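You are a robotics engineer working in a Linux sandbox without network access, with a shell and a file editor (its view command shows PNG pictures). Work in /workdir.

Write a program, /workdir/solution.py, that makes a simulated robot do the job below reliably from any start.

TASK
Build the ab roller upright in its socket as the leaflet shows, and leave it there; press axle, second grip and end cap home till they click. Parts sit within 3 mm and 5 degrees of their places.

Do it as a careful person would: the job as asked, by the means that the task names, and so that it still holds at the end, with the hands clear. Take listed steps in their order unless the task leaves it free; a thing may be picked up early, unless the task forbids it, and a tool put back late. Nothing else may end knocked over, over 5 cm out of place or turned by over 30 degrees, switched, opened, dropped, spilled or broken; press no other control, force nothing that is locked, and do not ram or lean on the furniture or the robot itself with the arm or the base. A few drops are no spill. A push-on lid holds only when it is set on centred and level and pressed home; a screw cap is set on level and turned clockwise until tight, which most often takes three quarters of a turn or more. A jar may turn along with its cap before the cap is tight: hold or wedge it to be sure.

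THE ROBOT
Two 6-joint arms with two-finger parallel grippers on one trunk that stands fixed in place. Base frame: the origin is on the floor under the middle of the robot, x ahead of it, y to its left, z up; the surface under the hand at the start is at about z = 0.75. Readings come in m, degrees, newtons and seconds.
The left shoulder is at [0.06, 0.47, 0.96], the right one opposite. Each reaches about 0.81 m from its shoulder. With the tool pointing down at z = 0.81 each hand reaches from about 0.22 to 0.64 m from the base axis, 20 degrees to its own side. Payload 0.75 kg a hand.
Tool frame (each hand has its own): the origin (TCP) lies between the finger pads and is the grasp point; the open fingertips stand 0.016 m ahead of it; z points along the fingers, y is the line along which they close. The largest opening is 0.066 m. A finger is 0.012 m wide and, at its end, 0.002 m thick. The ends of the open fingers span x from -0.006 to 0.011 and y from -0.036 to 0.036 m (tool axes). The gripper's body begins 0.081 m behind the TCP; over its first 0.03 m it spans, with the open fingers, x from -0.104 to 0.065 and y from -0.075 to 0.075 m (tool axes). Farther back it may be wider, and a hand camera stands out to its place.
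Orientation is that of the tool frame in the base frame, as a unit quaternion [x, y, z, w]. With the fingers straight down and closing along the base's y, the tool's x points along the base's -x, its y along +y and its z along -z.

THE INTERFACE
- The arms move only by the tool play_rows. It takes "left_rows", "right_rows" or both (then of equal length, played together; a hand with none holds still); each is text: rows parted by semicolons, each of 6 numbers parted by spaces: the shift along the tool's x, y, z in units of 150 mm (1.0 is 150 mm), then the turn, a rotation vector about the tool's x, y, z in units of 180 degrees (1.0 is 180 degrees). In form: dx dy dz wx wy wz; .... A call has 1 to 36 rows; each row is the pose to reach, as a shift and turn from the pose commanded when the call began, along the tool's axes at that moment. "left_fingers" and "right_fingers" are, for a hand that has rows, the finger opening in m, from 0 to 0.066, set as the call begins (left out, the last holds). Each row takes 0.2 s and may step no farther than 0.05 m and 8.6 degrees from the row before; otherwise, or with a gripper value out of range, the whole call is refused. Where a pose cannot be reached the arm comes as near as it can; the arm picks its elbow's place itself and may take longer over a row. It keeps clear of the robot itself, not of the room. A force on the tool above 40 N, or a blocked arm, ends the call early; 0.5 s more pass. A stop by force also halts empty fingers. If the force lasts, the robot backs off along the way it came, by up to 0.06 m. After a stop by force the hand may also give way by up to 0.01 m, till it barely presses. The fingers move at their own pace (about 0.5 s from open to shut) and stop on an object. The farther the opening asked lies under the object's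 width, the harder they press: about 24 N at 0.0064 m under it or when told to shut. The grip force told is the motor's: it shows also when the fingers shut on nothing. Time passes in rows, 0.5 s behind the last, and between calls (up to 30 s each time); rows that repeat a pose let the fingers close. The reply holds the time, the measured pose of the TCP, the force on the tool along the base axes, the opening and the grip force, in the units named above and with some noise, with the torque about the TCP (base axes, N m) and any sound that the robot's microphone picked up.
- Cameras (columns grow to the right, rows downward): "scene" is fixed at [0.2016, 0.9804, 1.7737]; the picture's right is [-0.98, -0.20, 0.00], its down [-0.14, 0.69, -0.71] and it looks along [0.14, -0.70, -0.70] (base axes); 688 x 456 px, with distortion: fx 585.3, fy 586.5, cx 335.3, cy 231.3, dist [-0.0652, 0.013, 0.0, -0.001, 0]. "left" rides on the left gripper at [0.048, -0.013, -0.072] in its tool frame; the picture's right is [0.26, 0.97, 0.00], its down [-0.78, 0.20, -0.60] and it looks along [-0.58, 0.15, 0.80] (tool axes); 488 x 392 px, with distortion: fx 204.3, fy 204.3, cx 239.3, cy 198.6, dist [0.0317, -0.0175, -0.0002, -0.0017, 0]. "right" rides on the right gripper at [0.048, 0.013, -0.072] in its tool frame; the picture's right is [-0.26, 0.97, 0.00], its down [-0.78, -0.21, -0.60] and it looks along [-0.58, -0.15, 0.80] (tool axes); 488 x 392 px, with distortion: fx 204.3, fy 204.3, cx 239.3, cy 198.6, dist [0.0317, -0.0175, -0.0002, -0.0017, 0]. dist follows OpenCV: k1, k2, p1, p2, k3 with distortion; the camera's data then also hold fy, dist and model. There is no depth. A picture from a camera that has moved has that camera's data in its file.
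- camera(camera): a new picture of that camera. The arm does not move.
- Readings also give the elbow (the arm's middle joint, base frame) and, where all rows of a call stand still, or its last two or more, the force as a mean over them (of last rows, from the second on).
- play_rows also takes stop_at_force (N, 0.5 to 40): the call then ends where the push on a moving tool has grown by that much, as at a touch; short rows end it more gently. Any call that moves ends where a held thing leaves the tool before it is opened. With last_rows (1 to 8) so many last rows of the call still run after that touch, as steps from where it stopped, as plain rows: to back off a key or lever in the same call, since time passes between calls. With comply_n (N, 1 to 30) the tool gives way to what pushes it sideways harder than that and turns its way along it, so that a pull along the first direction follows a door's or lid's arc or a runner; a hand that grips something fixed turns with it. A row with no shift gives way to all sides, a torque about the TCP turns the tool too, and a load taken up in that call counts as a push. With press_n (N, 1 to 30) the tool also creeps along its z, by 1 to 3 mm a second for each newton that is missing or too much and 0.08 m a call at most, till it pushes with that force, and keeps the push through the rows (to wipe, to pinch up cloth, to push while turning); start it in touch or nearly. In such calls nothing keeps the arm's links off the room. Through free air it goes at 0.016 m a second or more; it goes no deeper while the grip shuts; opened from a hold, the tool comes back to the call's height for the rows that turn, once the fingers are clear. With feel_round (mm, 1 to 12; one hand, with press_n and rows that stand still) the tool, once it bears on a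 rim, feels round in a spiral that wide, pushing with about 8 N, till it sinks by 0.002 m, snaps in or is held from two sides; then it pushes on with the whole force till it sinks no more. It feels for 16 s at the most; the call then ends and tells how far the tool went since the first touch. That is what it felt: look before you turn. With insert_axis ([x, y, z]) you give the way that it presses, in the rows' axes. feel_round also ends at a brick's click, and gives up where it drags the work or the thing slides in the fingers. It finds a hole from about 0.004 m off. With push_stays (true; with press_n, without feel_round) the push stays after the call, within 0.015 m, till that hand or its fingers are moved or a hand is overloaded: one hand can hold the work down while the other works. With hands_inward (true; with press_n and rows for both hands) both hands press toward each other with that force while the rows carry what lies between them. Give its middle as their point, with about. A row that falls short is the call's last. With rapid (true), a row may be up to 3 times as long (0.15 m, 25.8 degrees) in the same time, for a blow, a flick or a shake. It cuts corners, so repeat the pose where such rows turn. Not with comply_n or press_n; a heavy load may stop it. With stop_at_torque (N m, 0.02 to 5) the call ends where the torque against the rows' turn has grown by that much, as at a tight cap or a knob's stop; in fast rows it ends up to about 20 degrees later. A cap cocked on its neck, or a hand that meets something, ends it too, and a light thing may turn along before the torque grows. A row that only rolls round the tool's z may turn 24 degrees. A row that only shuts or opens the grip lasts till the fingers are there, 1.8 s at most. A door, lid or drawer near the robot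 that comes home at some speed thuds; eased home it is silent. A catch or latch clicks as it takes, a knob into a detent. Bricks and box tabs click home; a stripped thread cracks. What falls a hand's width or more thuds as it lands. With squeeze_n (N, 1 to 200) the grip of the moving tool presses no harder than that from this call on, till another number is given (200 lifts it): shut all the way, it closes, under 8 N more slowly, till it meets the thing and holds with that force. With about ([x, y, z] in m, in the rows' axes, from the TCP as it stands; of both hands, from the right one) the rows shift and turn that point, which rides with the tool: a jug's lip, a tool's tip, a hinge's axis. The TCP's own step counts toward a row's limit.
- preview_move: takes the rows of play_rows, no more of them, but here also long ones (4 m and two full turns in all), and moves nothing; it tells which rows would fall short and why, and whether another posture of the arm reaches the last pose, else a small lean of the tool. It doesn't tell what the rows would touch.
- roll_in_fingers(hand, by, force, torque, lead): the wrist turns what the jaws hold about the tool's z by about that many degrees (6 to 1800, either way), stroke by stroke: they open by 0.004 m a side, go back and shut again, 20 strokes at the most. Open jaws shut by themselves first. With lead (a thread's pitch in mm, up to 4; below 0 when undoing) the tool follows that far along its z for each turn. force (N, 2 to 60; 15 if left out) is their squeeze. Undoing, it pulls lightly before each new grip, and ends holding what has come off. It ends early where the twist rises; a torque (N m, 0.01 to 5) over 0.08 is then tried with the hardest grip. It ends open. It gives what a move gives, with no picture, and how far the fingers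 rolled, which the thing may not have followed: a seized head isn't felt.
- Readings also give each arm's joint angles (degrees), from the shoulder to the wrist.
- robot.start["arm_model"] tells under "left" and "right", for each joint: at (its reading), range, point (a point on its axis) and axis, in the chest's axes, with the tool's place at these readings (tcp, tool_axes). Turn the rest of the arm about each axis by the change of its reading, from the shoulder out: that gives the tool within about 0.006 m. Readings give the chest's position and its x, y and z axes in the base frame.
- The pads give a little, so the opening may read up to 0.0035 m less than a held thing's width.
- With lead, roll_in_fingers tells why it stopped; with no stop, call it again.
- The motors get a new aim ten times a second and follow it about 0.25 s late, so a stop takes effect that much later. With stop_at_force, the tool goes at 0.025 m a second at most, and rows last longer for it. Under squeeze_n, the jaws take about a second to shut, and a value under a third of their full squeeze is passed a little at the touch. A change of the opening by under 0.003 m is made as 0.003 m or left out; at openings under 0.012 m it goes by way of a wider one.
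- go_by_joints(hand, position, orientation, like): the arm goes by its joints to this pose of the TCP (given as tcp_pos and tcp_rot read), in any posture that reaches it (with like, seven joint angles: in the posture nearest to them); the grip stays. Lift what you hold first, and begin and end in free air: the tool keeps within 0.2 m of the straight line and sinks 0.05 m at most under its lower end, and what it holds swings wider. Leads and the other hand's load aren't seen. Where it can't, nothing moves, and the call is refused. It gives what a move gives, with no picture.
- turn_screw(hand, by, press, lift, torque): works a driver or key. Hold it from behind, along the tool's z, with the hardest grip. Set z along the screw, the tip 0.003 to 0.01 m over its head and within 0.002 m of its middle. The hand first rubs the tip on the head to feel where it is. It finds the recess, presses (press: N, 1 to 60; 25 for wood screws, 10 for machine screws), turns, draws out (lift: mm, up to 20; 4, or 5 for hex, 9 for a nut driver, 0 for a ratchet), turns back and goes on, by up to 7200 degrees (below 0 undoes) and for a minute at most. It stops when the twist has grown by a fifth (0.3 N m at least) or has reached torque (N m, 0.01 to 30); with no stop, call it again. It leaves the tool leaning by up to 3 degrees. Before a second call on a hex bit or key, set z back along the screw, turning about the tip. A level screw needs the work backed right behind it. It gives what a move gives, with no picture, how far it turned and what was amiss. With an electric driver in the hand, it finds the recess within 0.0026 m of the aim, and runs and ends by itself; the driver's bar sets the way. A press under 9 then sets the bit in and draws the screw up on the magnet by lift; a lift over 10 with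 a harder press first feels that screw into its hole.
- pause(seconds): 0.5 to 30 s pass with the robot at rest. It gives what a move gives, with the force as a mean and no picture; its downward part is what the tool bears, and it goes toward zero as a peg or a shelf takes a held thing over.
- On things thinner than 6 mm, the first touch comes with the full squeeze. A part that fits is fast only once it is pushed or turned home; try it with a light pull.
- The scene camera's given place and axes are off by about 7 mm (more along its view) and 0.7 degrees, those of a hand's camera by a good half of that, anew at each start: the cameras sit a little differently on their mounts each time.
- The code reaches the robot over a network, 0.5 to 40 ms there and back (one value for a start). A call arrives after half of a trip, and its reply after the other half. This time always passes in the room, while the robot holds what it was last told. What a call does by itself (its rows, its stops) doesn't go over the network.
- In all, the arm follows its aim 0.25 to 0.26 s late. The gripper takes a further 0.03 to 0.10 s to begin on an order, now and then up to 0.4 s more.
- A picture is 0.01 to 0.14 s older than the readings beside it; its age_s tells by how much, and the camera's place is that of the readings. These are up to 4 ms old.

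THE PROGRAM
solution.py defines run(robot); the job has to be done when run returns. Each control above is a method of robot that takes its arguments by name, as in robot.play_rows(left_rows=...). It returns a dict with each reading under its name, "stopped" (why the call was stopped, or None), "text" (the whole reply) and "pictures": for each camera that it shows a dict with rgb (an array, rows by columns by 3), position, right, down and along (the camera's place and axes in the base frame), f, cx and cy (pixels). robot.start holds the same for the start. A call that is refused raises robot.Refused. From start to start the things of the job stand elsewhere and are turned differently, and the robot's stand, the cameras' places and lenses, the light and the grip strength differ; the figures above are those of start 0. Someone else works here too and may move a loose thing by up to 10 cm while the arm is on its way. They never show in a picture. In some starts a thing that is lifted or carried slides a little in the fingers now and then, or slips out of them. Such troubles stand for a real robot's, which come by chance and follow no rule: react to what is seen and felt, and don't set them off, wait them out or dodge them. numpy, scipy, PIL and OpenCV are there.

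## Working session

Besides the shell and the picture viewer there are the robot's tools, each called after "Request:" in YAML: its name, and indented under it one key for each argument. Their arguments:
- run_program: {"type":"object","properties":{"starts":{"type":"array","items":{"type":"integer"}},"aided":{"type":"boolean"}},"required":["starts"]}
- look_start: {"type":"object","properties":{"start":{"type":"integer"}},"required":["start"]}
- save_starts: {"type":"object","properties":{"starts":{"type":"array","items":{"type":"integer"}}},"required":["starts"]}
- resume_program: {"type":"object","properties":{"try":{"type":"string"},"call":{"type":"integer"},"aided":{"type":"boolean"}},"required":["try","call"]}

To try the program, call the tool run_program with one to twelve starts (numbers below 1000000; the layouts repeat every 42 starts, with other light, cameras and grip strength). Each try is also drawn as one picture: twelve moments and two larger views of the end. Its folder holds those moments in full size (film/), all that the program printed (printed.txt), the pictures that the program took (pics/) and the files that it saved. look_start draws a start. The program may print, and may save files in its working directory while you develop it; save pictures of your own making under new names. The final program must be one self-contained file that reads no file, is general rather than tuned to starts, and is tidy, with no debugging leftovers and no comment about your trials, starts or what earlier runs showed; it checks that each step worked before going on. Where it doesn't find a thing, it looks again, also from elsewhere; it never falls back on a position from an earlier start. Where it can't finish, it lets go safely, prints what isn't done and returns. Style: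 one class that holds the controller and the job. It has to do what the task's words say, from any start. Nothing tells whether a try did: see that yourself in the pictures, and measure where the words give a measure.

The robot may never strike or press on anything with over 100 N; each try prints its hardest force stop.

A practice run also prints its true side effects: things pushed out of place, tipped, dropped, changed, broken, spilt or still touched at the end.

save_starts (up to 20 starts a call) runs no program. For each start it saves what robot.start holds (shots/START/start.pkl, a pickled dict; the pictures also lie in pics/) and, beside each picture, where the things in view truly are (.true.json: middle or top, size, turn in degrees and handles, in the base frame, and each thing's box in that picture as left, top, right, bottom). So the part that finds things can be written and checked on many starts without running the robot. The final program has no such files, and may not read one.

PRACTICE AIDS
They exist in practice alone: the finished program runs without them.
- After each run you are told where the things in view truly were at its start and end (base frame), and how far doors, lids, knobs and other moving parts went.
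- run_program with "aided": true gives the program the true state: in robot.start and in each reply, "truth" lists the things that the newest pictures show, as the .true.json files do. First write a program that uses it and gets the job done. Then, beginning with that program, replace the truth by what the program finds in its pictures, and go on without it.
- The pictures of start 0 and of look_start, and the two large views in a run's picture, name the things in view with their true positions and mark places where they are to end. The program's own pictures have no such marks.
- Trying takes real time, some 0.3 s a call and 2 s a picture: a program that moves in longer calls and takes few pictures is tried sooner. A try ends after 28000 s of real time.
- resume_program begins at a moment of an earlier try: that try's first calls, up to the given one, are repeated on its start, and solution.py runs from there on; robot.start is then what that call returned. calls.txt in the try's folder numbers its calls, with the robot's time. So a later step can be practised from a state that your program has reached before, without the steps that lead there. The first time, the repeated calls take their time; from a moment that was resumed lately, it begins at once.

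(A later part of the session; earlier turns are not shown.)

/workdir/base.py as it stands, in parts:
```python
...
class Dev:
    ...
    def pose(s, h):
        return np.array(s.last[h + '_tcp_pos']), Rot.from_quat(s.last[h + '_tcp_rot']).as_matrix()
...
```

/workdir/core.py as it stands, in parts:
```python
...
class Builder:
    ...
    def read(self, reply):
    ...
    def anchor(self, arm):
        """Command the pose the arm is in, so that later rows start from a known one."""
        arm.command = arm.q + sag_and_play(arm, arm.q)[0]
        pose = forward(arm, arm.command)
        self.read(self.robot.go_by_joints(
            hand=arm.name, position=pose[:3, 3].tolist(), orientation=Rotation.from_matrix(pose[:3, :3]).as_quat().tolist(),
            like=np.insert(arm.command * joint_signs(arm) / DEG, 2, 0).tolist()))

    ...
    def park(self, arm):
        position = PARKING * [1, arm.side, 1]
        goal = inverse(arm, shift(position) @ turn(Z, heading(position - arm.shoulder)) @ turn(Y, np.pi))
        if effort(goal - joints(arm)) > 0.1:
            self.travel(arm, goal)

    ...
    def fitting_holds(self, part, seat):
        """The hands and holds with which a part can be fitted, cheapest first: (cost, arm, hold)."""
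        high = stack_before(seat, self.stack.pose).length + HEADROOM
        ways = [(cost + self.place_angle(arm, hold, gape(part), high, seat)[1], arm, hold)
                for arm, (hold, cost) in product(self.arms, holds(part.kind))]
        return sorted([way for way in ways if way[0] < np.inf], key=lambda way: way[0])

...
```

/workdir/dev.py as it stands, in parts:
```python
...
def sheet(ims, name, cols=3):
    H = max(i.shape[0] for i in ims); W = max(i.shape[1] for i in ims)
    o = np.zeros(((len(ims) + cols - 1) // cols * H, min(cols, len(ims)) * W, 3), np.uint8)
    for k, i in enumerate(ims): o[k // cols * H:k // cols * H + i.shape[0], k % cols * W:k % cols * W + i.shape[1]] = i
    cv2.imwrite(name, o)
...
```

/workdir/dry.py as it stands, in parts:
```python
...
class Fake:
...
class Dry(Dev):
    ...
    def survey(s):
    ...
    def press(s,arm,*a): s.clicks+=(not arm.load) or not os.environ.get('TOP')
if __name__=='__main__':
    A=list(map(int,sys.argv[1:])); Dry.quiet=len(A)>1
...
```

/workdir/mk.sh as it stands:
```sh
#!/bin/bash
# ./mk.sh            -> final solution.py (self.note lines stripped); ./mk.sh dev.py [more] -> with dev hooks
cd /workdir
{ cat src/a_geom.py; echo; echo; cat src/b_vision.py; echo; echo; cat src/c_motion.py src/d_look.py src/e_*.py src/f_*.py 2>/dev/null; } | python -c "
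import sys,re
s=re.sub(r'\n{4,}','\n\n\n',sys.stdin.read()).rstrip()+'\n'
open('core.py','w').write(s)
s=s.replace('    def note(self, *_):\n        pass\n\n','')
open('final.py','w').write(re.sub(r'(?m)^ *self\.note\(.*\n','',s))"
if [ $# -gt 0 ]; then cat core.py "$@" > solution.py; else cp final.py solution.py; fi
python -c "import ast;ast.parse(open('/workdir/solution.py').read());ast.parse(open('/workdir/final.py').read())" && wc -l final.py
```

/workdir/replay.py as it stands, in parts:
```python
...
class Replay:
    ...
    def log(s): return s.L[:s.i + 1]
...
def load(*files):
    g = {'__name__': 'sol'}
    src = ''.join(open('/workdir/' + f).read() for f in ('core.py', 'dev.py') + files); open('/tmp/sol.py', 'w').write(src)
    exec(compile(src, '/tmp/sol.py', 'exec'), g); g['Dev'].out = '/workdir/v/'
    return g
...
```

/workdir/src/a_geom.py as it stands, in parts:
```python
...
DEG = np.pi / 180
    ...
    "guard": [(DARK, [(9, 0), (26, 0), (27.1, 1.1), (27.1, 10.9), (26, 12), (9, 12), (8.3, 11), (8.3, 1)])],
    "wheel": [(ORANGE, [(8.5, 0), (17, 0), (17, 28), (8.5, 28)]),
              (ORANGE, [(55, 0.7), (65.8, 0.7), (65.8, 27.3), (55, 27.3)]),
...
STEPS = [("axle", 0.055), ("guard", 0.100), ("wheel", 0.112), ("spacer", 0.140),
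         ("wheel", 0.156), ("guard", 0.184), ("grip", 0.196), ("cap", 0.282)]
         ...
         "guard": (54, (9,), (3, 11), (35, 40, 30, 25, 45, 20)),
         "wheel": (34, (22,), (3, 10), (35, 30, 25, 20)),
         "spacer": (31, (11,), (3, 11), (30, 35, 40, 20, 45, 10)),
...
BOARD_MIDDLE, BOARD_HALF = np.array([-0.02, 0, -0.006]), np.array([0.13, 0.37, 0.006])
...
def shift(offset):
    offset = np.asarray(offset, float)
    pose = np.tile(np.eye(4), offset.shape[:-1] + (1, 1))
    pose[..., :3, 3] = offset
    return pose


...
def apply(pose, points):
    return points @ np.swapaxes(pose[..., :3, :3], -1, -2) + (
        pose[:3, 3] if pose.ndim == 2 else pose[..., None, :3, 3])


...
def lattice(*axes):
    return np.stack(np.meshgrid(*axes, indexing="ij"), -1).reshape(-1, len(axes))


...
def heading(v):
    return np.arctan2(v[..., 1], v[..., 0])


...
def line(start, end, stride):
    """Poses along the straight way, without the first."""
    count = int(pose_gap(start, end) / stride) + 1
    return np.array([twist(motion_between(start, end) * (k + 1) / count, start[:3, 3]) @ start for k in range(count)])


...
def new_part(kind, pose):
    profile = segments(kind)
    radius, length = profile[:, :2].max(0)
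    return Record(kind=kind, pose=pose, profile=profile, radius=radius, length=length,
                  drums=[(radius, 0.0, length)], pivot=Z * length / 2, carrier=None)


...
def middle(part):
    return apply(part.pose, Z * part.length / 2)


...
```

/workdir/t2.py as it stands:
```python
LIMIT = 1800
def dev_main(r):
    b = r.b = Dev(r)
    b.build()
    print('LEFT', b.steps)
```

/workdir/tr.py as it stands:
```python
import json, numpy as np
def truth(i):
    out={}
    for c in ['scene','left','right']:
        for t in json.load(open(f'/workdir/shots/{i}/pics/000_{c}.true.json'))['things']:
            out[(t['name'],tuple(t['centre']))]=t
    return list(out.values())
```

View /workdir/v/m.jpg

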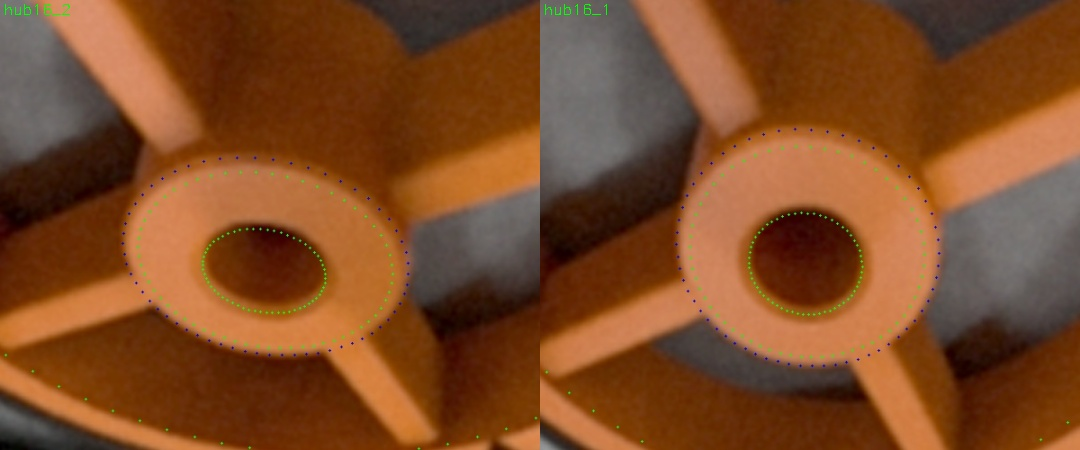

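```bash
cd /workdir && diff runs/018_start16/solution.py solution.py | head -40; python - <<'E'
from tr import truth
for t in truth(3): print({k:v for k,v in t.items() if k!='box'})
E
cat runs/018_start16/calls.txt | sed -n '1,6p;70,80p'
```

```text
{'name': 'hand guard', 'centre': [0.495, -0.171, 0.768], 'size': [0.054, 0.054, 0.012], 'yaw': -80.0, 'tilt': 0, 'foot_top_z': [0.762, 0.774]}
{'name': 'roller wheel', 'centre': [0.306, 0.3, 0.776], 'size': [0.151, 0.151, 0.028], 'yaw': 51.0, 'tilt': 0, 'foot_top_z': [0.762, 0.79]}
{'name': 'wheel spacer', 'centre': [0.422, 0.113, 0.77], 'size': [0.032, 0.03, 0.016], 'yaw': -43.0, 'tilt': 0, 'foot_top_z': [0.762, 0.778]}
{'name': 'roller wheel', 'centre': [0.506, -0.335, 0.776], 'size': [0.151, 0.151, 0.028], 'yaw': 100.0, 'tilt': 0, 'foot_top_z': [0.762, 0.79]}
{'name': 'hand guard', 'centre': [0.411, -0.174, 0.768], 'size': [0.054, 0.054, 0.012], 'yaw': 42.0, 'tilt': 0, 'foot_top_z': [0.762, 0.774]}
{'name': 'roller axle', 'centre': [0.298, -0.008, 0.78], 'size': [0.016, 0.016, 0.187], 'yaw': -167.0, 'tilt': 90, 'foot_top_z': [0.771, 0.789]}
{'name': 'bare roller grip', 'centre': [0.583, 0.098, 0.766], 'size': [0.035, 0.033, 0.097], 'yaw': 167.0, 'tilt': 90, 'foot_top_z': [0.745, 0.788]}
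{'name': 'grip end cap', 'centre': [0.392, -0.105, 0.769], 'size': [0.035, 0.035, 0.014], 'yaw': -82.0, 'tilt': 0, 'foot_top_z': [0.762, 0.776]}
{'name': 'capped roller grip', 'centre': [0.407, 0.013, 0.812], 'size': [0.035, 0.035, 0.1], 'yaw': -77.0, 'tilt': 0, 'foot_top_z': [0.762, 0.862]}
{'name': 'ab roller board', 'centre': [0.387, 0.008, 0.773], 'size': [0.74, 0.26, 0.046], 'yaw': -77.0, 'tilt': 0, 'foot_top_z': [0.75, 0.796]}
{'name': 'ab roller leaflet', 'centre': [0.72, 0.082, 0.883], 'size': [0.42, 0.193, 0.265], 'yaw': -75.0, 'tilt': 0, 'foot_top_z': [0.75, 1.015]}
1 0.8 s go_by_joints
2 1.5 s go_by_joints
3 6.8 s play_rows
4 11.7 s play_rows
5 14.2 s play_rows
6 14.2 s camera
70 221.6 s play_rows
71 221.6 s camera
72 226.0 s play_rows
73 226.0 s camera
74 233.8 s play_rows
75 239.9 s play_rows
76 270.3 s play_rows
77 271.2 s play_rows
78 271.2 s camera
79 272.6 s play_rows
80 272.6 s camera
```

View /workdir/runs/018_start16/film.png

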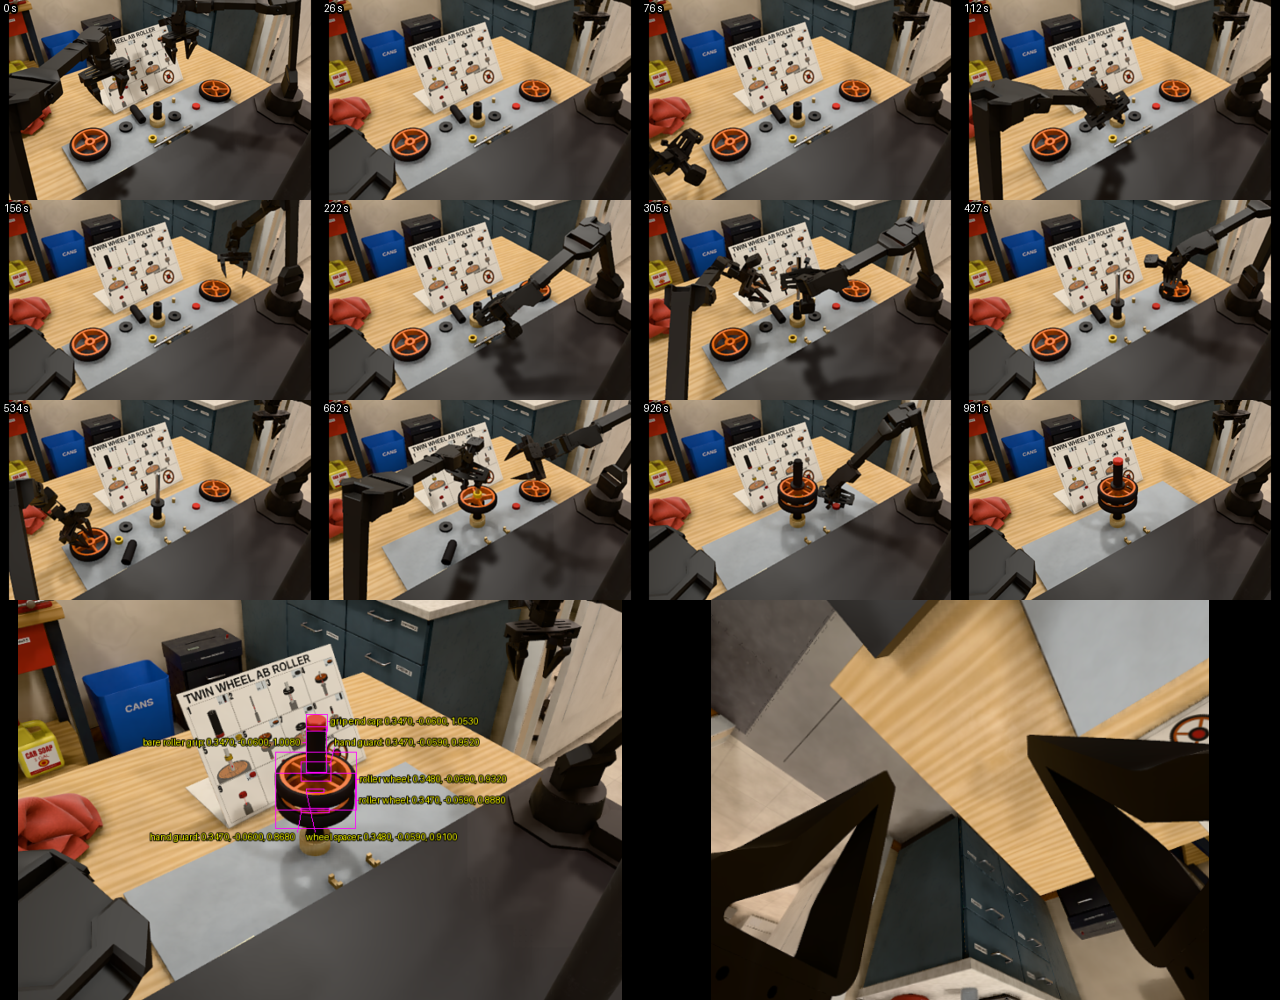

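```bash
cd /workdir && python - <<'E'
import re
p='src/a_geom.py'; s=open(p).read()
s=s.replace('[(8.5, 0), (17, 0), (17, 28), (8.5, 28)]','[(8.5, 0), (19, 0), (19, 28), (8.5, 28)]').replace('"wheel": (34, (22,)','"wheel": (38, (22,)')
open(p,'w').write(s)
E
./mk.sh dev.py t2.py; cat > lay.py <<'E'
import sys
from dry import *
def draw(b,title):
    S=420; im=np.full((300,560,3),255,np.uint8)
    P=lambda p:(int(280-p[1]*S),int(300-(p[0]-.03)*S))
    def box(pose,h,c): cv2.polylines(im,[cv2.convexHull(np.array([P(p) for p in apply(pose,lattice(*[[-1,1]]*3)*h)]))],True,c)
    box(b.board@shift(BOARD_MIDDLE),BOARD_HALF,(150,150,150))
    for x in b.boxes: box(*x,(0,120,0))
    C=dict(socket=(80,170,220),stack=(0,0,0),axle=(160,160,160),guard=(60,60,60),wheel=(0,120,255),spacer=(0,220,220),grip=(120,0,0),cap=(0,0,255))
    for p in b.parts:
        if abs(p.pose[2,2])<.5: cv2.line(im,P(p.pose[:3,3]),P(apply(p.pose,Z*p.length)),C[p.kind],int(p.radius*S)); cv2.circle(im,P(p.pose[:3,3]),3,(255,0,255),-1)
        else: cv2.circle(im,P(middle(p)),int(p.radius*S),C[p.kind],-1 if p.kind!='wheel' else 2)
    for a in b.arms: cv2.circle(im,P(a.shoulder),6,(0,0,0),2)
    cv2.putText(im,title,(5,20),0,.6,(0,0,0),2); return im
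if __name__=='__main__':
    ims=[]
    for i in map(int,sys.argv[1:]):
        b=Dry(Fake(i)); b.story=[]; b.survey(); ims.append(draw(b,str(i)))
        for a in b.arms: b.anchor(a); b.park(a)
        out=[]
        for k,seat in STEPS:
            w=b.fitting_holds(new_part(k,np.eye(4)),seat)
            out.append(k[:2]+':'+'/'.join('%.1f'%min([c for c,a,_ in w if a is arm]+[np.inf]) for arm in b.arms))
        print(i,b.board[:2,3],round(heading(b.board[:3,0])/DEG),*out)
    sheet(ims,'v/lay.png',3)
E
python lay.py 1 2 4 24 25 35 11 12 21 23 27 34; python - <<'E'
import pickle
L=pickle.load(open('/workdir/runs/018_start16/log.pkl','rb'))
print(L[78][0],list(L[78][2])); print(L[78][2]['text'][:300])
print(L[76][2]['t'],len(L[76][1]['right_rows'].split(';')),L[76][2]['text'][-300:])
E
```

```text
1421 final.py
1 [0.46 0.08] 1 ax:0.3/0.3 gu:0.3/2.1 wh:0.2/inf sp:0.1/2.1 wh:0.1/inf gu:0.1/2.0 gr:0.3/0.4 ca:0.0/inf
2 [0.44 0.08] 12 ax:0.3/0.3 gu:0.3/1.1 wh:0.3/inf sp:0.1/1.5 wh:0.1/inf gu:0.1/1.0 gr:0.3/0.4 ca:0.0/2.5
4 [ 0.44 -0.09] -9 ax:0.3/0.3 gu:1.7/0.3 wh:inf/0.3 sp:1.9/0.1 wh:inf/0.1 gu:1.6/0.1 gr:0.4/0.3 ca:3.4/0.0
24 [0.41 0.09] 13 ax:0.3/0.3 gu:0.3/0.8 wh:0.3/inf sp:0.1/1.2 wh:0.1/inf gu:0.1/0.8 gr:0.3/0.4 ca:0.0/2.1
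25 [0.43 0.08] 13 ax:0.3/0.3 gu:0.3/1.1 wh:0.3/inf sp:0.1/1.5 wh:0.1/inf gu:0.1/1.0 gr:0.3/0.4 ca:0.0/2.5
35 [ 0.46 -0.06] -4 ax:0.3/0.3 gu:1.3/0.3 wh:inf/0.2 sp:1.7/0.1 wh:inf/0.1 gu:1.2/0.1 gr:0.4/0.3 ca:2.7/0.1
11 [ 0.46 -0.07] -4 ax:0.3/0.3 gu:1.3/0.3 wh:inf/0.2 sp:1.7/0.1 wh:inf/0.1 gu:1.2/0.1 gr:0.4/0.3 ca:2.8/0.0
12 [ 0.39 -0.14] -11 ax:0.3/0.2 gu:2.7/0.4 wh:inf/0.3 sp:2.7/0.2 wh:inf/0.2 gu:2.6/0.1 gr:0.4/0.3 ca:inf/0.1
21 [0.47 0.03] 8 ax:0.3/0.3 gu:0.2/0.6 wh:0.1/1.1 sp:0.1/1.0 wh:0.1/1.0 gu:0.1/0.5 gr:0.3/0.3 ca:0.5/1.7
23 [0.33 0.1 ] 10 ax:0.2/0.3 gu:0.4/0.2 wh:0.4/0.3 sp:0.2/0.6 wh:0.2/0.3 gu:0.1/0.1 gr:0.3/0.3 ca:0.0/1.0
27 [0.34 0.11] 13 ax:0.2/0.3 gu:0.4/0.6 wh:0.4/1.0 sp:0.2/0.9 wh:0.2/0.9 gu:0.1/0.5 gr:0.3/0.3 ca:0.0/1.6
34 [0.38 0.1 ] 2 ax:0.3/0.3 gu:0.4/0.6 wh:0.3/1.5 sp:0.2/1.0 wh:0.1/1.4 gu:0.1/0.5 gr:0.3/0.3 ca:0.0/1.8
camera ['stopped', 'text', 'taken', 'truth', 'pictures']
taken
270.3 30 ning: 0.066
right_finger_force: 0.1
right_joint angles: [54.7, 21.6, 0.0, 108.9, 33.4, 49.1, -54.8]
right_elbow: [0.1561, -0.3351, 1.2169]
right joints allow a turn about the tool's z of: [230.0, -120.0]
chest position: [0.0, 0.0, 0.96]
chest axes: [[1.0, 0.0, 0.0], [0.0, 1.0, 0.0], [0.0, 0.0, 1.0]]
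```

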